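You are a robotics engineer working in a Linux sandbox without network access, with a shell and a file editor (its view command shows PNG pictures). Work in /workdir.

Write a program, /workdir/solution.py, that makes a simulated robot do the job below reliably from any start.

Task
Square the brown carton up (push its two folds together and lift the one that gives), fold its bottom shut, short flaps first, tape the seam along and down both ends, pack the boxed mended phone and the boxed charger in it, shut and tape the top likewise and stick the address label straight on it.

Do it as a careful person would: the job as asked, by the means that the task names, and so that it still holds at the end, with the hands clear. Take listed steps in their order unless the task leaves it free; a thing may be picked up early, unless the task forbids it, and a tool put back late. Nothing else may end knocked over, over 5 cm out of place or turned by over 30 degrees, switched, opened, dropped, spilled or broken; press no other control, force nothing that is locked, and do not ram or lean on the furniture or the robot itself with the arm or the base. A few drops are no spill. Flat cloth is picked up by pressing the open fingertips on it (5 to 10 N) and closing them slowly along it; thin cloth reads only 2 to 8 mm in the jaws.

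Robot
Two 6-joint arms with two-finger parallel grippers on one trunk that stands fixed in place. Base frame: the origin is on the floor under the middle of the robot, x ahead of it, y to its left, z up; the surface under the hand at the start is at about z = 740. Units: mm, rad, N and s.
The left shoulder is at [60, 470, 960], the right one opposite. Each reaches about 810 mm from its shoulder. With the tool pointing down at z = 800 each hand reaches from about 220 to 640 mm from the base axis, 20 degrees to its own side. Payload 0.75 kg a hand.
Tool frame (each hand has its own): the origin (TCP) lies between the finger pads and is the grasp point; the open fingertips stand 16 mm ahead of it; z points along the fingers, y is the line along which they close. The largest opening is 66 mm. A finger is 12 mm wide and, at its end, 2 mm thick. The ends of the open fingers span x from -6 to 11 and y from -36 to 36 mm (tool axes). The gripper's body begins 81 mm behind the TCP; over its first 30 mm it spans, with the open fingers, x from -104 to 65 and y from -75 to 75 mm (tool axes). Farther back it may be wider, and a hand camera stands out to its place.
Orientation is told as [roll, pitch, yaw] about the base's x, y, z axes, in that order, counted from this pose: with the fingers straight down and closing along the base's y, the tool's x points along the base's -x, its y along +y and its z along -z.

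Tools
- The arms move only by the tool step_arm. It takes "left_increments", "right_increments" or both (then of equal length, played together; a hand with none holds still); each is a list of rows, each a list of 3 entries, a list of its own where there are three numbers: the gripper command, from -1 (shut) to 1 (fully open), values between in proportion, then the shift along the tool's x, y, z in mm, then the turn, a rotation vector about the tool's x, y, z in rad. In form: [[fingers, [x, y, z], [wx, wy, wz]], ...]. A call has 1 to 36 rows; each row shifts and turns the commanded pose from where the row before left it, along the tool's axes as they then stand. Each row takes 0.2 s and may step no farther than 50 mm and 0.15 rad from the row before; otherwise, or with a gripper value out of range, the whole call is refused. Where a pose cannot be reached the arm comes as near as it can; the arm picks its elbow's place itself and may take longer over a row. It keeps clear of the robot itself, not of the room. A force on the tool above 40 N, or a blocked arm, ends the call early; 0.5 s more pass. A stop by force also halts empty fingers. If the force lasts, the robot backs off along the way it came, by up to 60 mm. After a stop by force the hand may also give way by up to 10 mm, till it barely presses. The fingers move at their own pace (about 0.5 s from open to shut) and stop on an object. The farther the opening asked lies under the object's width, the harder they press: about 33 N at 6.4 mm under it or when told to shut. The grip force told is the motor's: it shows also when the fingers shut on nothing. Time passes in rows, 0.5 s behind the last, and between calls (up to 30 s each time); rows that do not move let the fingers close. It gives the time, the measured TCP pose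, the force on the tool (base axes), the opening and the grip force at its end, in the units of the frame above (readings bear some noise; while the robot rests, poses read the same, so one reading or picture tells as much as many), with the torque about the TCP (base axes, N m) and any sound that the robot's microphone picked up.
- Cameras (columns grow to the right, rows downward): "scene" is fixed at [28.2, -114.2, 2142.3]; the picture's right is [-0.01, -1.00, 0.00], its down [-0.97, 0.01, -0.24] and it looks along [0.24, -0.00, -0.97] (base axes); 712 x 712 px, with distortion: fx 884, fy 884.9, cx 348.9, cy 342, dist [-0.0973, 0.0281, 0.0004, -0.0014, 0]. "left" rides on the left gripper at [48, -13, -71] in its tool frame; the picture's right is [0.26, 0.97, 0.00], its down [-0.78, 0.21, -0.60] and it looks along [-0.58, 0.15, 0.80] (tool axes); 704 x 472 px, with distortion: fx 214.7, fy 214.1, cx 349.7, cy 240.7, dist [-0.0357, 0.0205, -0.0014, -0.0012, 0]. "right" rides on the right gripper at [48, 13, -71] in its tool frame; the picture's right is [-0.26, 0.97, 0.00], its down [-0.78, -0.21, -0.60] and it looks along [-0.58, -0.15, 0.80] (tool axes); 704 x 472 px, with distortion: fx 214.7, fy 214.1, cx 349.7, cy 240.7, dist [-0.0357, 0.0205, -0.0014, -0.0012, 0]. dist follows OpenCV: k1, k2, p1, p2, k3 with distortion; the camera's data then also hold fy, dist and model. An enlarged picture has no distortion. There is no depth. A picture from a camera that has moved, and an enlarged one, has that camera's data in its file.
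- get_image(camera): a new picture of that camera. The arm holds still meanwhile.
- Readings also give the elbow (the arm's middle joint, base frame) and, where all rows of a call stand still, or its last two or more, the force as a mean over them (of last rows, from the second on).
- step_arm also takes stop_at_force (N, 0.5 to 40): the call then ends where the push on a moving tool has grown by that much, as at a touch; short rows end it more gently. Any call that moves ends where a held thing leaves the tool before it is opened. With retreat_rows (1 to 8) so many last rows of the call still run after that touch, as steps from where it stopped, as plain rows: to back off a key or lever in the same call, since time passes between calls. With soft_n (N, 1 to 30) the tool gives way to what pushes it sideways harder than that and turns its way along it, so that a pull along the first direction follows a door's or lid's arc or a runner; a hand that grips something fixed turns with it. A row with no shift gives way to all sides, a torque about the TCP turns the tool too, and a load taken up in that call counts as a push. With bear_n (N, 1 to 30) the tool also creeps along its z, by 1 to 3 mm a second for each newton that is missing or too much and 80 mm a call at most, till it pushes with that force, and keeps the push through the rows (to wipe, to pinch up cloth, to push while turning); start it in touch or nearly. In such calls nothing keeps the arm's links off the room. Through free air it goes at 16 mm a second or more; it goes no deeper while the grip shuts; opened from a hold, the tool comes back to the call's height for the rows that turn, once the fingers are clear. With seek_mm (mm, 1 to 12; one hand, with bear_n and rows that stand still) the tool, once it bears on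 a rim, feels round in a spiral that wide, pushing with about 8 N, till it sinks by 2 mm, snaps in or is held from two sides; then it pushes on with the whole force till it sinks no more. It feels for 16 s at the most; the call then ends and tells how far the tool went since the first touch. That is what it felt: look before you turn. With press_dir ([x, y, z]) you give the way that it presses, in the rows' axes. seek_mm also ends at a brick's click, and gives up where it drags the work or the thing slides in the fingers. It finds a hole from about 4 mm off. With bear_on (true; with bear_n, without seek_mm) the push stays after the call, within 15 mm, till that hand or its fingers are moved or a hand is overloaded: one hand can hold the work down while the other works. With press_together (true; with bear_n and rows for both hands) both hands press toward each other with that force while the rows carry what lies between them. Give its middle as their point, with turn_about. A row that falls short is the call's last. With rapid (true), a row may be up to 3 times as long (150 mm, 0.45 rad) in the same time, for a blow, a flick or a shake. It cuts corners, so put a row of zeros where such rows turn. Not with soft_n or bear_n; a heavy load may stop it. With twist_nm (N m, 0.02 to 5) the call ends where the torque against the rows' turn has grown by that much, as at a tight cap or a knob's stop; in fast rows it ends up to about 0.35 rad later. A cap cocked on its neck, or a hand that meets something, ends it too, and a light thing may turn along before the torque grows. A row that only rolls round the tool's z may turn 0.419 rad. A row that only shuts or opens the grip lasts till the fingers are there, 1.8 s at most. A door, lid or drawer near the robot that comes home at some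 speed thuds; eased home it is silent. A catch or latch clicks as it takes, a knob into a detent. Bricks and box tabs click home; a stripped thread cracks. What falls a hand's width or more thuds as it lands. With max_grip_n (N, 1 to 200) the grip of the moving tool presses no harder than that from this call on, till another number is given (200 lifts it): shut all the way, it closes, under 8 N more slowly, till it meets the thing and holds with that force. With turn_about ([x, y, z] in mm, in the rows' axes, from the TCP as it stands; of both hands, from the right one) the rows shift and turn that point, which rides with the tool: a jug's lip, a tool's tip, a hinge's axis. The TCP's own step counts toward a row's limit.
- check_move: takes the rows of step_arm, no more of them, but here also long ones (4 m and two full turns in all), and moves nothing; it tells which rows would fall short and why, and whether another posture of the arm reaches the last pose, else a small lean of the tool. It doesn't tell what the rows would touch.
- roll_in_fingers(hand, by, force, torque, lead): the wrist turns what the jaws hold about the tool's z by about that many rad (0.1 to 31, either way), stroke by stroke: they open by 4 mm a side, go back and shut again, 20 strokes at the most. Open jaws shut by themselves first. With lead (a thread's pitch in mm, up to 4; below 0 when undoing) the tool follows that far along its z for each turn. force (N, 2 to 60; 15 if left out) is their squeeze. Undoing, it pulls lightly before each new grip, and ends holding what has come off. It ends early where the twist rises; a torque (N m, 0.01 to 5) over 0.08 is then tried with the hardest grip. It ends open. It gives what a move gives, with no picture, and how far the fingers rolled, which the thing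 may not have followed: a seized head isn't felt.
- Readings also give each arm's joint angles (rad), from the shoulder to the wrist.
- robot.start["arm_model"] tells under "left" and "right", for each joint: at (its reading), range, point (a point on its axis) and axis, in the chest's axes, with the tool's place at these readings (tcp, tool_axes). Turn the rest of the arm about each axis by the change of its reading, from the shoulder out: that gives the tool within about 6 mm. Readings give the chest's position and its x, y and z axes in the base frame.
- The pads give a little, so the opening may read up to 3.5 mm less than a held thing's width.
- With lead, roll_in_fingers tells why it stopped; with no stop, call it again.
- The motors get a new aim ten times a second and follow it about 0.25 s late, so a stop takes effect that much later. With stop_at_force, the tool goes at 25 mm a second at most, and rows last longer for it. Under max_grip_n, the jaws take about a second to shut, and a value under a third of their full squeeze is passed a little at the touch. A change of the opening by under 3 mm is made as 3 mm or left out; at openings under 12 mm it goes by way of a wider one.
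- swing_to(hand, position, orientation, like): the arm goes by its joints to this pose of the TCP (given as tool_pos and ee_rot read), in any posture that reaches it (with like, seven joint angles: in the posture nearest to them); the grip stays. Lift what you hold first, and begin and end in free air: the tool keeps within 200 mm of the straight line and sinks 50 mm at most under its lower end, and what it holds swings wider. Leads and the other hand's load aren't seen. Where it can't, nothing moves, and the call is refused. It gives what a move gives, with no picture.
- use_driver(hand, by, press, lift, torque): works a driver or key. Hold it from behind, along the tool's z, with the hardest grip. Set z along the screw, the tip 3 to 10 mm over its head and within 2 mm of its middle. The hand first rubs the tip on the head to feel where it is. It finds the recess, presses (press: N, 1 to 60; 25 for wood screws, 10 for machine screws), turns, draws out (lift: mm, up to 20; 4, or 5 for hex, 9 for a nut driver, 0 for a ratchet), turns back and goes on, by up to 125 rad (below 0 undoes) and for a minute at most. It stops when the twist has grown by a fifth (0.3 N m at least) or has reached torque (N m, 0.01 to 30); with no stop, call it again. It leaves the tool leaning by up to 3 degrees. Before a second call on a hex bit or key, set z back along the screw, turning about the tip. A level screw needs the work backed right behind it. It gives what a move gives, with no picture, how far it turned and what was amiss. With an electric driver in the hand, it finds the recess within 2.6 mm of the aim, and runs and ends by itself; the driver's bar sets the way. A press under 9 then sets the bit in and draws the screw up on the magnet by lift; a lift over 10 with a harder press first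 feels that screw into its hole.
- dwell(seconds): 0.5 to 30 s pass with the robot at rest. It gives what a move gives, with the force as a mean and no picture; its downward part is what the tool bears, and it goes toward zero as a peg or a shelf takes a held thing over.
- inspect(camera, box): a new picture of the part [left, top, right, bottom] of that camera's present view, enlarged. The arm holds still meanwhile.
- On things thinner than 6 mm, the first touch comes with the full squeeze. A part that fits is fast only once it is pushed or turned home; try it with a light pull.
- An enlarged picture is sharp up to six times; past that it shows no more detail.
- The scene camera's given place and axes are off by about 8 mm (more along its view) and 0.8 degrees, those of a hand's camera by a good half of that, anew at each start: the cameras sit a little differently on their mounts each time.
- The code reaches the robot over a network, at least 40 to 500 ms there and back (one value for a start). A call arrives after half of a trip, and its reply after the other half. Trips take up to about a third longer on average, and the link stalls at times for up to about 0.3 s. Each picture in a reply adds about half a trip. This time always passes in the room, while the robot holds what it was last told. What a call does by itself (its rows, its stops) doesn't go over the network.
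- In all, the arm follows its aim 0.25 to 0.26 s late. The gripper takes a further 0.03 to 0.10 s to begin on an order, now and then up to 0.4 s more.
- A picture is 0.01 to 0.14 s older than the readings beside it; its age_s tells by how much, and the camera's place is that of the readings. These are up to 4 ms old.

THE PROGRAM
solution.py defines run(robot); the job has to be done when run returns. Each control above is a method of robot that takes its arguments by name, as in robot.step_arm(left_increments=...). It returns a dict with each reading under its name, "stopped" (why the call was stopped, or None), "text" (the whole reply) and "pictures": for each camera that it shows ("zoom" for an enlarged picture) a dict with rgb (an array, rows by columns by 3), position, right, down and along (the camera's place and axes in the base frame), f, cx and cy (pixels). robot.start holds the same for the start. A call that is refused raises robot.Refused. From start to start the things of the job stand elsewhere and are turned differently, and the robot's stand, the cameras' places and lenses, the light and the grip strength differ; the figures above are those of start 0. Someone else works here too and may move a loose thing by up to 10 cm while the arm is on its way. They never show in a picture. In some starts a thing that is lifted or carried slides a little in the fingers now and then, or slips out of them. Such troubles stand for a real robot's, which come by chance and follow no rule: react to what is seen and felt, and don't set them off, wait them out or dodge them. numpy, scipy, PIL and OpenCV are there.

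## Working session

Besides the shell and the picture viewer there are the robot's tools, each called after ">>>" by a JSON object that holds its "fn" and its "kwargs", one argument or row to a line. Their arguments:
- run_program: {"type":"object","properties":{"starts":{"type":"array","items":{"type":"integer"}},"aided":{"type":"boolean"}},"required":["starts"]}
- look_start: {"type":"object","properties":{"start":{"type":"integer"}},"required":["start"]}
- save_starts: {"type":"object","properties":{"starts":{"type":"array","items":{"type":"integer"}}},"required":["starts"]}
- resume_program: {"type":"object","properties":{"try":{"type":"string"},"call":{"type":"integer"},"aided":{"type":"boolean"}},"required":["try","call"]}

Start 0 reads:
clock: 0.0
left_tool_pos: [324.9, 140.9, 990.6]
left_ee_rot: [0.011, 0.007, 0.0]
left_contact_force: [-0.9, -0.4, -0.3]
left_ft_torque: [0.0, 0.0, -0.01]
left_finger_gap: 65.9
left_gripper_force: 0.0
left_joint angles: [0.894, 0.237, 0.0, 1.491, 0.0, 1.426, 0.892]
left_elbow: [140.9, 370.1, 1237.9]
right_tool_pos: [324.3, -141.6, 1028.5]
right_ee_rot: [-0.011, 0.005, 0.002]
right_contact_force: [0.5, 0.2, -0.4]
right_ft_torque: [0.0, 0.0, 0.0]
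right_finger_gap: 65.9
right_gripper_force: 0.0
right_joint angles: [0.894, 0.222, 0.0, 1.386, -0.002, 1.546, 0.892]
right_elbow: [137.9, -373.0, 1239.1]
chest position: [0.0, 0.0, 959.9]
chest axes: [[1.0, -0.0002, 0.0], [0.0002, 1.0, 0.0], [0.0, 0.0, 1.0]]
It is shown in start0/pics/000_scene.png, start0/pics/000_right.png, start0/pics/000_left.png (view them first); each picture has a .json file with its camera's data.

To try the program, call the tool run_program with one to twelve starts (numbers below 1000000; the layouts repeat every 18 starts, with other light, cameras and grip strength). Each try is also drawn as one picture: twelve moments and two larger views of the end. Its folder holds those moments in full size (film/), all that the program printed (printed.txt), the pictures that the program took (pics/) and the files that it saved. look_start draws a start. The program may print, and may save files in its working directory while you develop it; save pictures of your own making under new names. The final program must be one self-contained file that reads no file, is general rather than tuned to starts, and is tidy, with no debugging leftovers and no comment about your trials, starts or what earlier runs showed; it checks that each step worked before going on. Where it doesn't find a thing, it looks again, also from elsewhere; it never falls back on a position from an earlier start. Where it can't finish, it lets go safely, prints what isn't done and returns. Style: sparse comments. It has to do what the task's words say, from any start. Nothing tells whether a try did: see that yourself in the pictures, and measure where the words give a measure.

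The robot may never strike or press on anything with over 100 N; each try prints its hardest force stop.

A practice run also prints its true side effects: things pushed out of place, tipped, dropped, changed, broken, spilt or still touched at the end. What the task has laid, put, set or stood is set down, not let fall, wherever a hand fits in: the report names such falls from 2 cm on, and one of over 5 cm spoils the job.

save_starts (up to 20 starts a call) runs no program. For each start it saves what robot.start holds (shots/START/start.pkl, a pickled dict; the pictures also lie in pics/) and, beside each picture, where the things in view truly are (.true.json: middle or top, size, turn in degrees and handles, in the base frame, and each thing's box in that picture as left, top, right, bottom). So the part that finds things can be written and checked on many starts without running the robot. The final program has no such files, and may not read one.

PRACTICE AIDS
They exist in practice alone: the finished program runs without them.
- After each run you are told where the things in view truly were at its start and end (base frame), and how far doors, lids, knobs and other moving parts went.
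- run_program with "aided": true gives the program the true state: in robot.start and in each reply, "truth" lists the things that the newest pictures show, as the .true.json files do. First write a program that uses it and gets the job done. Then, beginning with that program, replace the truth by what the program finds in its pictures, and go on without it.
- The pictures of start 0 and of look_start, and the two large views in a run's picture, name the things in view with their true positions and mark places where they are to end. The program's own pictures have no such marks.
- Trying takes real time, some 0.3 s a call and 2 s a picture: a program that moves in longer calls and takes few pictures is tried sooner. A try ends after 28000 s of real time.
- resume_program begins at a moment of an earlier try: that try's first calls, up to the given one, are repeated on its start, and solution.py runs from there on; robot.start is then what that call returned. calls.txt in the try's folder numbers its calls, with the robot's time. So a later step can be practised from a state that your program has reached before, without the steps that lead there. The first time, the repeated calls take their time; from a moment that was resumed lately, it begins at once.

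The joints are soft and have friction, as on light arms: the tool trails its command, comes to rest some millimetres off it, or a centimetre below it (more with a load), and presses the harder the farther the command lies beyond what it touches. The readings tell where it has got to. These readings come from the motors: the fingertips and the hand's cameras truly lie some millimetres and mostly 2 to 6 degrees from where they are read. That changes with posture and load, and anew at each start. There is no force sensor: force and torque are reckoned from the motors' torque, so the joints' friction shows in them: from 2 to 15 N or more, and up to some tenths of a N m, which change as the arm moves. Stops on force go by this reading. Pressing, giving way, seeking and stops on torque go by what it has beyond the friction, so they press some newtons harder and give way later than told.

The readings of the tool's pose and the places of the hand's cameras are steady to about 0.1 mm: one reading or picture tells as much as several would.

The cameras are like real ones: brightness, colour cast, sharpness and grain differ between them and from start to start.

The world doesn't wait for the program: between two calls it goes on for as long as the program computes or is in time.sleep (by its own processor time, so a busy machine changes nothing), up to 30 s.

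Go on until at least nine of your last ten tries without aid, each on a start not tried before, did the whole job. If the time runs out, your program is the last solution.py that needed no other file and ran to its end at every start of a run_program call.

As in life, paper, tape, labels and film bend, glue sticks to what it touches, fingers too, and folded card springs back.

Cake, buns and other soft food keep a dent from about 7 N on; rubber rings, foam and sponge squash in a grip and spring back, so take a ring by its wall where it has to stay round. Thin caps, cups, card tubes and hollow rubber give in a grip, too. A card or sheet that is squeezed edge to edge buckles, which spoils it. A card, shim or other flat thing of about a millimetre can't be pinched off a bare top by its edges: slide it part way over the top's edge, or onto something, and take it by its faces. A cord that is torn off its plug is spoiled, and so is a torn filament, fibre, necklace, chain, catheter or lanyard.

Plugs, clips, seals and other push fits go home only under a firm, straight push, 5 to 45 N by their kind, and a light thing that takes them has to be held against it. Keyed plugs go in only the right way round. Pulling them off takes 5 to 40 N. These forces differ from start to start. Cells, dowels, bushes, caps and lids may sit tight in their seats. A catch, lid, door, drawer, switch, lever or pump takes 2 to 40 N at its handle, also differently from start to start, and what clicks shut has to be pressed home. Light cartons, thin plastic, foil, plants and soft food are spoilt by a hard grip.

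```bash
cd /workdir; ls -laR . | head -50; cat start0/pics/*.json; nproc; free -g; python3 -c "import cv2, numpy, scipy; print(cv2.__version__, numpy.__version__, scipy.__version__)"
```

```text
.:
total 16
drwxr-xr-x  4 agent agent 4096 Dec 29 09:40 .
drwxr-xr-x 22 root  root  4096 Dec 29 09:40 ..
drwxr-xr-x  2 agent agent 4096 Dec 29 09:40 pics
drwxr-xr-x  3 agent agent 4096 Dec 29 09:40 start0

./pics:
total 8
drwxr-xr-x 2 agent agent 4096 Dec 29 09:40 .
drwxr-xr-x 4 agent agent 4096 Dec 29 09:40 ..

./start0:
total 12
drwxr-xr-x 3 agent agent 4096 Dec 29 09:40 .
drwxr-xr-x 4 agent agent 4096 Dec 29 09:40 ..
drwxr-xr-x 2 agent agent 4096 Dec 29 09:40 pics

./start0/pics:
total 1724
drwxr-xr-x 2 agent agent   4096 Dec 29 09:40 .
drwxr-xr-x 3 agent agent   4096 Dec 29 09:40 ..
-rw-r--r-- 1 agent agent    275 Jan  1  1970 000_left.json
-rw-r--r-- 1 agent agent 512849 Jan  1  1970 000_left.png
-rw-r--r-- 1 agent agent    277 Jan  1  1970 000_right.json
-rw-r--r-- 1 agent agent 508588 Jan  1  1970 000_right.png
-rw-r--r-- 1 agent agent    276 Jan  1  1970 000_scene.json
-rw-r--r-- 1 agent agent 715707 Jan  1  1970 000_scene.png
{"position": [277.8, 127.6, 1060.8], "right": [-0.2558, 0.9666, 0.0124], "down": [0.7792, 0.1986, 0.5946], "along": [0.5723, 0.1618, -0.804], "f": 214.7, "cx": 349.7, "cy": 240.7, "fy": 214.1, "dist": [-0.0357, 0.0205, -0.0014, -0.0012, 0], "model": "radial", "age_s": 0.026}{"position": [276.4, -128.5, 1100.3], "right": [0.2547, 0.9669, -0.0099], "down": [0.7787, -0.199, 0.595], "along": [0.5733, -0.1593, -0.8037], "f": 214.7, "cx": 349.7, "cy": 240.7, "fy": 214.1, "dist": [-0.0357, 0.0205, -0.0014, -0.0012, 0], "model": "radial", "age_s": 0.023}{"position": [28.2, -114.2, 2142.3], "right": [-0.0102, -0.9999, 0.0], "down": [-0.9707, 0.0099, -0.2401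], "along": [0.2401, -0.0025, -0.9707], "f": 884.0, "cx": 348.9, "cy": 342.0, "fy": 884.9, "dist": [-0.0973, 0.0281, 0.0004, -0.0014, 0], "model": "radial", "age_s": 0.098}2
               total        used        free      shared  buff/cache   available
Mem:               3           0           3           0           0           3
Swap:              0           0           0
4.12.0 2.3.5 1.16.1
```

View /workdir/start0/pics/000_scene.png

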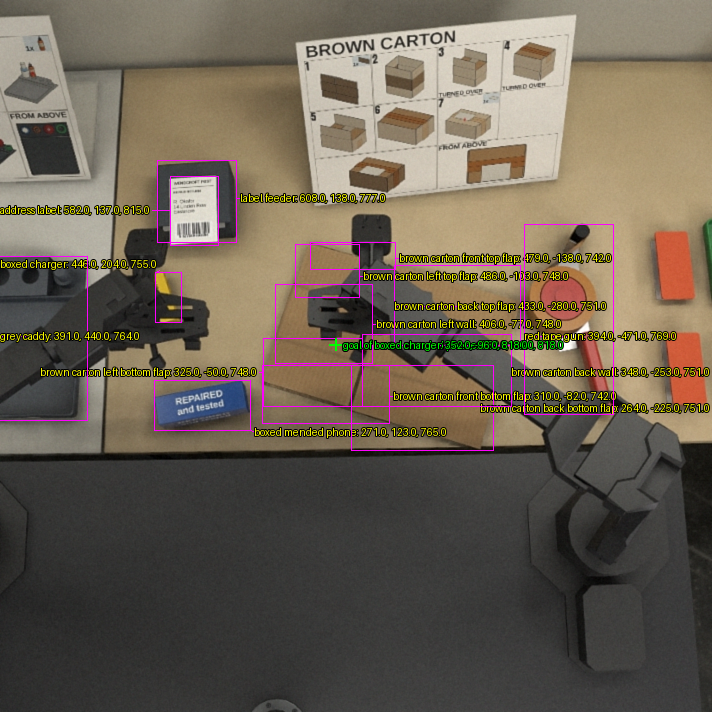

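View /workdir/start0/pics/000_right.png

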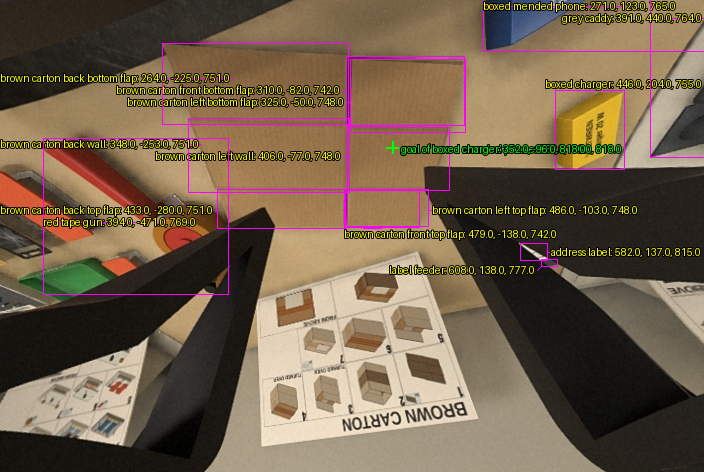

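View /workdir/start0/pics/000_left.png

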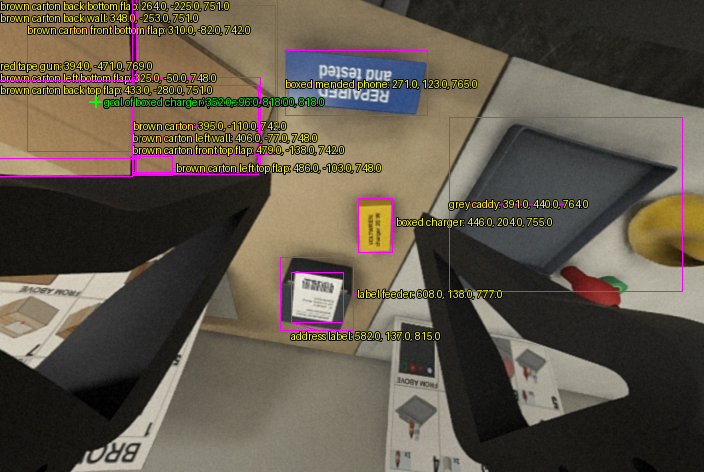

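>>> {"fn": "save_starts", "kwargs": {
  "starts": [0,1,2,3,4,5,6,7,8,9,10,11,12,13,14,15,16,17]
}}

```text
shots/0: start.pkl, pics/000_scene.true.json, pics/000_right.true.json, pics/000_left.true.json
shots/1: start.pkl, pics/000_scene.true.json, pics/000_right.true.json, pics/000_left.true.json
shots/2: start.pkl, pics/000_scene.true.json, pics/000_right.true.json, pics/000_left.true.json
shots/3: start.pkl, pics/000_scene.true.json, pics/000_right.true.json, pics/000_left.true.json
shots/4: start.pkl, pics/000_scene.true.json, pics/000_right.true.json, pics/000_left.true.json
shots/5: start.pkl, pics/000_scene.true.json, pics/000_right.true.json, pics/000_left.true.json
shots/6: start.pkl, pics/000_scene.true.json, pics/000_right.true.json, pics/000_left.true.json
shots/7: start.pkl, pics/000_scene.true.json, pics/000_right.true.json, pics/000_left.true.json
shots/8: start.pkl, pics/000_scene.true.json, pics/000_right.true.json, pics/000_left.true.json
shots/9: start.pkl, pics/000_scene.true.json, pics/000_right.true.json, pics/000_left.true.json
shots/10: start.pkl, pics/000_scene.true.json, pics/000_right.true.json, pics/000_left.true.json
shots/11: start.pkl, pics/000_scene.true.json, pics/000_right.true.json, pics/000_left.true.json
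shots/12: start.pkl, pics/000_scene.true.json, pics/000_right.true.json, pics/000_left.true.json
shots/13: start.pkl, pics/000_scene.true.json, pics/000_right.true.json, pics/000_left.true.json
shots/14: start.pkl, pics/000_scene.true.json, pics/000_right.true.json, pics/000_left.true.json
shots/15: start.pkl, pics/000_scene.true.json, pics/000_right.true.json, pics/000_left.true.json
shots/16: start.pkl, pics/000_scene.true.json, pics/000_right.true.json, pics/000_left.true.json
shots/17: start.pkl, pics/000_scene.true.json, pics/000_right.true.json, pics/000_left.true.json
```

```bash
cd /workdir; ls shots/0 shots/0/pics; cat shots/0/pics/000_scene.true.json; python3 -c "
import pickle
d=pickle.load(open('shots/0/start.pkl','rb'))
for k,v in d.items():
    if k=='pictures':
        for c,p in v.items(): print(c,{a:(b if a!='rgb' else b.shape) for a,b in p.items()})
    else: print(k,':',v)
"
```

```text
shots/0:
pics
start.pkl

shots/0/pics:
000_left.json
000_left.png
000_left.true.json
000_right.json
000_right.png
000_right.true.json
000_scene.json
000_scene.png
000_scene.true.json
{"time_s": 0.0, "things": [{"name": "brown carton", "centre": [395.0, -110.0, 742.0], "size": [220.0, 101.0, 4.0], "yaw": -108.0, "tilt": 0, "foot_top_z": [740.0, 743.0]}, {"name": "boxed mended phone", "centre": [271.0, 123.0, 765.0], "size": [140.0, 45.0, 50.0], "yaw": -80.0, "tilt": 0, "foot_top_z": [740.0, 790.0], "box": [154, 380, 250, 430]}, {"name": "brown carton inside", "top": [352.0, -96.0, 818.0], "size": [208.0, 138.0], "yaw": -108.0}, {"name": "boxed charger", "centre": [446.0, 204.0, 755.0], "size": [85.0, 50.0, 30.0], "yaw": -162.0, "tilt": 0, "foot_top_z": [740.0, 770.0], "box": [155, 272, 181, 322]}, {"name": "address label", "centre": [582.0, 137.0, 815.0], "size": [76.0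, 114.0, 0.0], "yaw": -88.0, "tilt": 0, "foot_top_z": [814.0, 816.0], "box": [170, 176, 218, 245]}, {"name": "brown carton front bottom flap", "centre": [310.0, -82.0, 742.0], "handles": [[293.0, -39.0, 742.0]], "moves": "turns", "axis": [0.31, 0.95, 0.0], "pivot": [347.0, -94.0, 742.0], "now": 0.0, "shut_open": [90.0, 0.0], "box": [262, 365, 389, 423]}, {"name": "brown carton left bottom flap", "centre": [325.0, -50.0, 748.0], "handles": [[289.0, -64.0, 749.0]], "moves": "turns", "axis": [-0.31, -0.95, 0.03], "pivot": [361.0, -62.0, 748.0], "now": 0.0, "shut_open": [90.0, 0.0], "box": [263, 338, 362, 406]}, {"name": "brown carton back bottom flap", "centre": [264.0, -225.0, 751.0], "handles": [[224.0, -250.0, 751.0]], "moves": "turns", "axis": [-0.31, -0.95, 0.0], "pivot": [300.0, -237.0, 751.0], "now": 0.0, "shut_open": [90.0, 0.0], "box": [351, 365, 493, 450]}, {"name": "brown carton left wall", "centre": [406.0, -77.0, 748.0], "moves": "turns", "axis": [-0.95, 0.31, 0.0], "pivot": [382.0, -148.0, 749.0], "now": 2.0, "shut_open": [90.0, 0.0], "box": [275, 284, 372, 363]}, {"name": "brown carton back wall", "centre": [348.0, -253.0, 751.0], "moves": "turns", "axis": [-0.95, 0.31, 0.0], "pivot": [314.0, -357.0, 749.0], "now": 178.0, "shut_open": [90.0, 0.0], "box": [362, 334, 511, 406]}, {"name": "brown carton left top flap", "centre": [486.0, -103.0, 748.0], "handles": [[515.0, -112.0, 748.0]], "moves": "turns", "axis": [0.31, 0.95, -0.03], "pivot": [450.0, -91.0, 748.0], "now": 0.0, "shut_open": [90.0, 0.0], "box": [295, 244, 359, 297]}, {"name": "brown carton front top flap", "centre": [479.0, -138.0, 742.0], "handles": [[507.0, -147.0, 742.0]], "moves": "turns", "axis": [-0.31, -0.95, 0.0], "pivot": [443.0, -126.0, 742.0], "now": 0.0, "shut_open": [90.0, 0.0], "box":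 [310, 242, 395, 269]}, {"name": "brown carton back top flap", "centre": [433.0, -280.0, 751.0], "handles": [[461.0, -290.0, 751.0]], "moves": "turns", "axis": [0.31, 0.95, 0.0], "pivot": [396.0, -268.0, 751.0], "now": 0.0, "shut_open": [90.0, 0.0], "box": [394, 265, 520, 345]}, {"name": "label feeder", "centre": [608.0, 138.0, 777.0], "size": [120.0, 118.0, 75.0], "yaw": -88.0, "tilt": 0, "foot_top_z": [740.0, 815.0], "box": [157, 160, 236, 242]}, {"name": "grey caddy", "centre": [391.0, 440.0, 764.0], "size": [220.0, 268.0, 48.0], "yaw": -90.0, "tilt": 0, "foot_top_z": [740.0, 788.0], "box": [-31, 256, 87, 420]}, {"name": "red tape gun", "centre": [394.0, -471.0, 769.0], "size": [307.0, 125.0, 58.0], "yaw": 10.0, "tilt": 0, "foot_top_z": [740.0, 798.0], "handles": [[305.0, -504.0, 769.0]], "box": [524, 224, 613, 414]}]}stopped : None
text : clock: 0.0
left_tool_pos: [324.9, 140.9, 990.6]
left_ee_rot: [0.011, 0.007, 0.0]
left_contact_force: [-0.9, -0.4, -0.3]
left_ft_torque: [0.0, 0.0, -0.01]
left_finger_gap: 65.9
left_gripper_force: 0.0
left_joint angles: [0.894, 0.237, 0.0, 1.491, 0.0, 1.426, 0.892]
left_elbow: [140.9, 370.1, 1237.9]
right_tool_pos: [324.3, -141.6, 1028.5]
right_ee_rot: [-0.011, 0.005, 0.002]
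right_contact_force: [0.5, 0.2, -0.4]
right_ft_torque: [0.0, 0.0, 0.0]
right_finger_gap: 65.9
right_gripper_force: 0.0
right_joint angles: [0.894, 0.222, 0.0, 1.386, -0.002, 1.546, 0.892]
right_elbow: [137.9, -373.0, 1239.1]
chest position: [0.0, 0.0, 959.9]
chest axes: [[1.0, -0.0002, 0.0], [0.0002, 1.0, 0.0], [0.0, 0.0, 1.0]]
clock : 0.0
left_tool_pos : [324.9, 140.9, 990.6]
left_ee_rot : [0.011, 0.007, 0.0]
left_contact_force : [-0.9, -0.4, -0.3]
left_ft_torque : [0.0, 0.0, -0.01]
left_finger_gap : 65.9
left_gripper_force : 0.0
left_joint angles : [0.894, 0.237, 0.0, 1.491, 0.0, 1.426, 0.892]
left_elbow : [140.9, 370.1, 1237.9]
right_tool_pos : [324.3, -141.6, 1028.5]
right_ee_rot : [-0.011, 0.005, 0.002]
right_contact_force : [0.5, 0.2, -0.4]
right_ft_torque : [0.0, 0.0, 0.0]
right_finger_gap : 65.9
right_gripper_force : 0.0
right_joint angles : [0.894, 0.222, 0.0, 1.386, -0.002, 1.546, 0.892]
right_elbow : [137.9, -373.0, 1239.1]
chest position : [0.0, 0.0, 959.9]
chest axes : [[1.0, -0.0002, 0.0], [0.0002, 1.0, 0.0], [0.0, 0.0, 1.0]]
scene {'position': array([  28.2, -114.2, 2142.3]), 'right': array([-0.0102, -0.9999,  0.    ]), 'down': array([-0.9707,  0.0099, -0.2401]), 'along': array([ 0.2401, -0.0025, -0.9707]), 'f': 884.0, 'cx': 348.9, 'cy': 342.0, 'fy': 884.9, 'dist': array([-0.0973,  0.0281,  0.0004, -0.0014,  0.    ]), 'model': 'radial', 'age_s': 0.098, 'rgb': (712, 712, 3)}
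right {'position': array([ 276.4, -128.5, 1100.3]), 'right': array([ 0.2547,  0.9669, -0.0099]), 'down': array([ 0.7787, -0.199 ,  0.595 ]), 'along': array([ 0.5733, -0.1593, -0.8037]), 'f': 214.7, 'cx': 349.7, 'cy': 240.7, 'fy': 214.1, 'dist': array([-0.0357,  0.0205, -0.0014, -0.0012,  0.    ]), 'model': 'radial', 'age_s': 0.023, 'rgb': (472, 704, 3)}
left {'position': array([ 277.8,  127.6, 1060.8]), 'right': array([-0.2558,  0.9666,  0.0124]), 'down': array([0.7792, 0.1986, 0.5946]), 'along': array([ 0.5723,  0.1618, -0.804 ]), 'f': 214.7, 'cx': 349.7, 'cy': 240.7, 'fy': 214.1, 'dist': array([-0.0357,  0.0205, -0.0014, -0.0012,  0.    ]), 'model': 'radial', 'age_s': 0.026, 'rgb': (472, 704, 3)}
arm_model : {'left': {'at': [0.89308, 0.23806, 0.0, 1.49051, -0.00035, 1.42576, 0.89204], 'range': [[-3.05433, 3.05433], [-1.81514, 1.22173], [0.0, 0.0], [0.03491, 3.10669], [-3.05433, 3.05433], [-1.8326, 2.19911], [-3.05433, 3.05433]], 'point': [[60.0, 470.0, -48.0], [60.0, 470.0, 0.0], [60.0, 470.0, 0.0], [140.6, 369.8, 277.5], [264.5, 216.0, 246.1], [326.4, 139.0, 230.4], [325.6, 140.1, 125.6]], 'axis': [[0.0, 0.0, -1.0], [0.779, 0.6271, 0.0], [0.0, 0.0, 0.0], [0.779, 0.6271, 0.0], [-0.6193, 0.7693, 0.1571], [0.779, 0.627, 0.0003], [0.0078, -0.0101, 0.9999]], 'slides': [False, False, False, False, False, False, False], 'tcp': [324.9, 141.1, 30.6], 'tool_axes': [[-1.0, 0.0002, 0.007], [0.0002, 0.9999, 0.0101], [-0.007, 0.0101, -0.9999]]}, 'right': {'at': [0.89378, 0.22235, 0.0, 1.38544, -0.00157, 1.54636, 0.89151], 'range': [[-3.05433, 3.05433], [-1.81514, 1.22173], [0.0, 0.0], [0.03491, 3.10669], [-3.05433, 3.05433], [-1.8326, 2.19911], [-3.05433, 3.05433]], 'point': [[60.0, -470.0, -48.1], [60.0, -470.0, 0.0], [60.0, -470.0, 0.0], [137.8, -373.2, 279.5], [263.0, -217.4, 272.1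], [325.6, -139.5, 268.4], [324.9, -140.6, 163.7]], 'axis': [[0.0, 0.0, 1.0], [-0.7795, 0.6264, 0.0], [0.0, 0.0, 0.0], [-0.7795, 0.6264, 0.0], [0.626, 0.779, -0.0369], [-0.7795, 0.6264, -0.0016], [-0.0065, -0.0106, -0.9999]], 'slides': [False, False, False, False, False, False, False], 'tcp': [324.4, -141.6, 68.7], 'tool_axes': [[-1.0, -0.0015, 0.0058], [-0.0015, 0.9999, -0.0106], [-0.0057, -0.0106, -0.9999]]}}
```

```bash
cd /workdir; python3 -c "
import json
for s in range(18):
    t=json.load(open(f'shots/{s}/pics/000_scene.true.json'))['things']
    print('---',s)
    for x in t:
        n=x['name']
        if 'flap' in n or 'wall' in n: continue
        print('  ',n,x.get('centre',x.get('top')),x.get('size'),x.get('yaw'),x.get('handles',''))
"
python3 -c "
from PIL import Image
for k in range(2):
    W=Image.new('RGB',(712*3,500*3))
    for i in range(9):
        W.paste(Image.open(f'/workdir/shots/{k*9+i}/pics/000_scene.png').crop((0,0,712,500)),((i%3)*712,(i//3)*500))
    W.save(f'/workdir/pics/all{k}.png')
"
```

```text
--- 0
   brown carton [395.0, -110.0, 742.0] [220.0, 101.0, 4.0] -108.0 
   boxed mended phone [271.0, 123.0, 765.0] [140.0, 45.0, 50.0] -80.0 
   brown carton inside [352.0, -96.0, 818.0] [208.0, 138.0] -108.0 
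   boxed charger [446.0, 204.0, 755.0] [85.0, 50.0, 30.0] -162.0 
   address label [582.0, 137.0, 815.0] [76.0, 114.0, 0.0] -88.0 
   label feeder [608.0, 138.0, 777.0] [120.0, 118.0, 75.0] -88.0 
   grey caddy [391.0, 440.0, 764.0] [220.0, 268.0, 48.0] -90.0 
   red tape gun [394.0, -471.0, 769.0] [307.0, 125.0, 58.0] 10.0 [[305.0, -504.0, 769.0]]
--- 1
   brown carton [366.0, -156.0, 742.0] [220.0, 101.0, 4.0] -73.0 
   boxed mended phone [498.0, 192.0, 765.0] [140.0, 45.0, 50.0] -75.0 
   brown carton inside [324.0, -169.0, 818.0] [208.0, 138.0] -73.0 
   boxed charger [375.0, 31.0, 755.0] [85.0, 50.0, 30.0] -5.0 
   address label [611.0, 122.0, 815.0] [76.0, 114.0, 0.0] -112.0 
   label feeder [635.0, 112.0, 777.0] [120.0, 118.0, 75.0] -112.0 
   grey caddy [441.0, 390.0, 764.0] [220.0, 268.0, 48.0] -90.0 
   red tape gun [444.0, -521.0, 769.0] [307.0, 125.0, 58.0] 10.0 [[355.0, -554.0, 769.0]]
--- 2
   brown carton [418.0, 47.0, 742.0] [220.0, 101.0, 4.0] -93.0 
   boxed mended phone [243.0, 255.0, 765.0] [140.0, 45.0, 50.0] -87.0 
   brown carton inside [373.0, 50.0, 818.0] [208.0, 138.0] -93.0 
   boxed charger [432.0, 240.0, 755.0] [85.0, 50.0, 30.0] -80.0 
   address label [533.0, 263.0, 815.0] [76.0, 114.0, 0.0] -84.0 
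   label feeder [559.0, 265.0, 777.0] [120.0, 118.0, 75.0] -84.0 
   grey caddy [391.0, 540.0, 764.0] [220.0, 268.0, 48.0] -90.0 
--- 3
   brown carton [480.0, -30.0, 742.0] [220.0, 101.0, 4.0] -90.0 
   boxed mended phone [381.0, 276.0, 765.0] [140.0, 45.0, 50.0] -71.0 
   brown carton inside [435.0, -30.0, 818.0] [208.0, 138.0] -90.0 
   boxed charger [496.0, 266.0, 755.0] [85.0, 50.0, 30.0] 115.0 
   address label [615.0, 205.0, 815.0] [76.0, 114.0, 0.0] -90.0 
   label feeder [641.0, 205.0, 777.0] [120.0, 118.0, 75.0] -90.0 
   grey caddy [491.0, 490.0, 764.0] [220.0, 268.0, 48.0] -90.0 
--- 4
   brown carton [503.0, -60.0, 742.0] [220.0, 101.0, 4.0] -83.0 
   boxed mended phone [348.0, 245.0, 765.0] [140.0, 45.0, 50.0] 93.0 
   brown carton inside [459.0, -65.0, 818.0] [208.0, 138.0] -83.0 
   boxed charger [381.0, 102.0, 755.0] [85.0, 50.0, 30.0] 89.0 
   address label [486.0, 167.0, 815.0] [76.0, 114.0, 0.0] -81.0 
   label feeder [512.0, 171.0, 777.0] [120.0, 118.0, 75.0] -81.0 
   grey caddy [441.0, 440.0, 764.0] [220.0, 268.0, 48.0] -90.0 
   red tape gun [444.0, -471.0, 769.0] [307.0, 125.0, 58.0] 10.0 [[355.0, -504.0, 769.0]]
--- 5
   brown carton [355.0, -84.0, 742.0] [220.0, 101.0, 4.0] -102.0 
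   boxed mended phone [306.0, 251.0, 765.0] [140.0, 45.0, 50.0] 176.0 
   brown carton inside [311.0, -75.0, 818.0] [208.0, 138.0] -102.0 
   boxed charger [292.0, 110.0, 755.0] [85.0, 50.0, 30.0] -80.0 
   address label [512.0, 115.0, 815.0] [76.0, 114.0, 0.0] -79.0 
   label feeder [537.0, 120.0, 777.0] [120.0, 118.0, 75.0] -79.0 
   grey caddy [391.0, 440.0, 764.0] [220.0, 268.0, 48.0] -90.0 
   red tape gun [394.0, -471.0, 769.0] [307.0, 125.0, 58.0] 10.0 [[305.0, -504.0, 769.0]]
--- 6
   brown carton [404.0, -190.0, 742.0] [220.0, 101.0, 4.0] -90.0 
   boxed mended phone [298.0, 17.0, 765.0] [140.0, 45.0, 50.0] 150.0 
   brown carton inside [359.0, -190.0, 818.0] [208.0, 138.0] -90.0 
   boxed charger [384.0, 160.0, 755.0] [85.0, 50.0, 30.0] 1.0 
   address label [515.0, 55.0, 815.0] [76.0, 114.0, 0.0] -90.0 
   label feeder [541.0, 55.0, 777.0] [120.0, 118.0, 75.0] -90.0 
   red tape gun [394.0, -571.0, 769.0] [307.0, 125.0, 58.0] 10.0 [[305.0, -604.0, 769.0]]
   leaflet [769.0, -285.0, 873.0] [420.0, 193.0, 265.0] -90.0 
--- 7
   brown carton [362.0, -165.0, 742.0] [220.0, 101.0, 4.0] -84.0 
   boxed mended phone [337.0, 72.0, 765.0] [140.0, 45.0, 50.0] 77.0 
   brown carton inside [318.0, -170.0, 818.0] [208.0, 138.0] -84.0 
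   boxed charger [447.0, 110.0, 755.0] [85.0, 50.0, 30.0] 86.0 
   address label [548.0, 79.0, 815.0] [76.0, 114.0, 0.0] -94.0 
   red tape gun [444.0, -521.0, 769.0] [307.0, 125.0, 58.0] 10.0 [[355.0, -554.0, 769.0]]
   label feeder [574.0, 77.0, 777.0] [120.0, 118.0, 75.0] -94.0 
   leaflet [771.0, -209.0, 873.0] [420.0, 193.0, 265.0] -85.0 
--- 8
   brown carton [353.0, -244.0, 742.0] [220.0, 101.0, 4.0] -78.0 
   boxed mended phone [374.0, 82.0, 765.0] [140.0, 45.0, 50.0] -164.0 
   brown carton inside [310.0, -253.0, 818.0] [208.0, 138.0] -78.0 
   boxed charger [289.0, -34.0, 755.0] [85.0, 50.0, 30.0] -26.0 
   address label [536.0, 42.0, 815.0] [76.0, 114.0, 0.0] -95.0 
   red tape gun [394.0, -571.0, 769.0] [307.0, 125.0, 58.0] 10.0 [[305.0, -604.0, 769.0]]
   label feeder [562.0, 40.0, 777.0] [120.0, 118.0, 75.0] -95.0 
   leaflet [746.0, -313.0, 873.0] [420.0, 193.0, 265.0] -98.0 
--- 9
   brown carton [378.0, -125.0, 742.0] [220.0, 101.0, 4.0] -92.0 
   boxed mended phone [313.0, 136.0, 765.0] [140.0, 45.0, 50.0] 102.0 
   brown carton inside [333.0, -123.0, 818.0] [208.0, 138.0] -92.0 
   boxed charger [458.0, 108.0, 755.0] [85.0, 50.0, 30.0] -138.0 
   address label [608.0, 111.0, 815.0] [76.0, 114.0, 0.0] -68.0 
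   red tape gun [444.0, -471.0, 769.0] [307.0, 125.0, 58.0] 10.0 [[355.0, -504.0, 769.0]]
   leaflet [745.0, -247.0, 873.0] [420.0, 193.0, 265.0] -92.0 
   label feeder [632.0, 121.0, 777.0] [120.0, 118.0, 75.0] -68.0 
--- 10
   brown carton [277.0, -137.0, 742.0] [220.0, 101.0, 4.0] -93.0 
   boxed mended phone [286.0, 149.0, 765.0] [140.0, 45.0, 50.0] 159.0 
   brown carton inside [232.0, -135.0, 818.0] [208.0, 138.0] -93.0 
   boxed charger [272.0, 44.0, 755.0] [85.0, 50.0, 30.0] -8.0 
   address label [485.0, 119.0, 815.0] [76.0, 114.0, 0.0] -108.0 
   label feeder [510.0, 111.0, 777.0] [120.0, 118.0, 75.0] -108.0 
   leaflet [619.0, -195.0, 873.0] [420.0, 193.0, 265.0] -89.0 
   grey caddy [341.0, 390.0, 764.0] [220.0, 268.0, 48.0] -90.0 
--- 11
   boxed mended phone [310.0, 161.0, 765.0] [140.0, 45.0, 50.0] -51.0 
   brown carton inside [419.0, -124.0, 818.0] [208.0, 138.0] -113.0 
   boxed charger [431.0, 193.0, 755.0] [85.0, 50.0, 30.0] 106.0 
   address label [515.0, 105.0, 815.0] [76.0, 114.0, 0.0] -90.0 
   label feeder [541.0, 105.0, 777.0] [120.0, 118.0, 75.0] -90.0 
   grey caddy [391.0, 390.0, 764.0] [220.0, 268.0, 48.0] -90.0 
--- 12
   brown carton [431.0, -226.0, 742.0] [220.0, 101.0, 4.0] -98.0 
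   boxed mended phone [349.0, 75.0, 765.0] [140.0, 45.0, 50.0] -94.0 
   brown carton inside [387.0, -220.0, 818.0] [208.0, 138.0] -98.0 
   boxed charger [478.0, -39.0, 755.0] [85.0, 50.0, 30.0] 4.0 
   address label [605.0, 39.0, 815.0] [76.0, 114.0, 0.0] -121.0 
   label feeder [628.0, 25.0, 777.0] [120.0, 118.0, 75.0] -121.0 
   grey caddy [441.0, 340.0, 764.0] [220.0, 268.0, 48.0] -90.0 
   red tape gun [444.0, -571.0, 769.0] [307.0, 125.0, 58.0] 10.0 [[355.0, -604.0, 769.0]]
--- 13
   brown carton [360.0, -23.0, 742.0] [220.0, 101.0, 4.0] -78.0 
   boxed mended phone [230.0, 230.0, 765.0] [140.0, 45.0, 50.0] -100.0 
   brown carton inside [317.0, -32.0, 818.0] [208.0, 138.0] -78.0 
   boxed charger [354.0, 252.0, 755.0] [85.0, 50.0, 30.0] 47.0 
   address label [486.0, 274.0, 815.0] [76.0, 114.0, 0.0] -112.0 
   label feeder [510.0, 264.0, 777.0] [120.0, 118.0, 75.0] -112.0 
   grey caddy [341.0, 540.0, 764.0] [220.0, 268.0, 48.0] -90.0 
   red tape gun [344.0, -371.0, 769.0] [307.0, 125.0, 58.0] 10.0 [[255.0, -404.0, 769.0]]
--- 14
   brown carton [313.0, -58.0, 742.0] [220.0, 101.0, 4.0] -101.0 
   boxed mended phone [271.0, 124.0, 765.0] [140.0, 45.0, 50.0] 18.0 
   brown carton inside [269.0, -50.0, 818.0] [208.0, 138.0] -101.0 
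   boxed charger [282.0, 233.0, 755.0] [85.0, 50.0, 30.0] -43.0 
   address label [486.0, 167.0, 815.0] [76.0, 114.0, 0.0] -122.0 
   label feeder [508.0, 153.0, 777.0] [120.0, 118.0, 75.0] -122.0 
   grey caddy [341.0, 490.0, 764.0] [220.0, 268.0, 48.0] -90.0 
   leaflet [662.0, -229.0, 873.0] [420.0, 193.0, 265.0] -94.0 
--- 15
   brown carton [512.0, -139.0, 742.0] [220.0, 101.0, 4.0] -91.0 
   boxed mended phone [450.0, 66.0, 765.0] [140.0, 45.0, 50.0] 14.0 
   brown carton inside [468.0, -138.0, 818.0] [208.0, 138.0] -91.0 
   boxed charger [419.0, 203.0, 755.0] [85.0, 50.0, 30.0] 89.0 
   address label [587.0, 74.0, 815.0] [76.0, 114.0, 0.0] -85.0 
   label feeder [613.0, 76.0, 777.0] [120.0, 118.0, 75.0] -85.0 
   grey caddy [491.0, 390.0, 764.0] [220.0, 268.0, 48.0] -90.0 
   red tape gun [494.0, -521.0, 769.0] [307.0, 125.0, 58.0] 10.0 [[405.0, -554.0, 769.0]]
--- 16
   brown carton [434.0, -3.0, 742.0] [220.0, 101.0, 4.0] -96.0 
   boxed mended phone [260.0, 162.0, 765.0] [140.0, 45.0, 50.0] -105.0 
   brown carton inside [390.0, 2.0, 818.0] [208.0, 138.0] -96.0 
   boxed charger [272.0, 303.0, 755.0] [85.0, 50.0, 30.0] -68.0 
   address label [426.0, 206.0, 815.0] [76.0, 114.0, 0.0] -78.0 
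   label feeder [451.0, 211.0, 777.0] [120.0, 118.0, 75.0] -78.0 
   grey caddy [341.0, 490.0, 764.0] [220.0, 268.0, 48.0] -90.0 
   leaflet [699.0, -163.0, 873.0] [420.0, 193.0, 265.0] -92.0 
--- 17
   brown carton [435.0, -138.0, 742.0] [220.0, 101.0, 4.0] -92.0 
   boxed mended phone [252.0, 91.0, 765.0] [140.0, 45.0, 50.0] -98.0 
   brown carton inside [390.0, -136.0, 818.0] [208.0, 138.0] -92.0 
   boxed charger [347.0, 77.0, 755.0] [85.0, 50.0, 30.0] 167.0 
   address label [523.0, 110.0, 815.0] [76.0, 114.0, 0.0] -62.0 
   label feeder [546.0, 122.0, 777.0] [120.0, 118.0, 75.0] -62.0 
   red tape gun [394.0, -521.0, 769.0] [307.0, 125.0, 58.0] 10.0 [[305.0, -554.0, 769.0]]
   leaflet [716.0, -282.0, 873.0] [420.0, 193.0, 265.0] -97.0 
```

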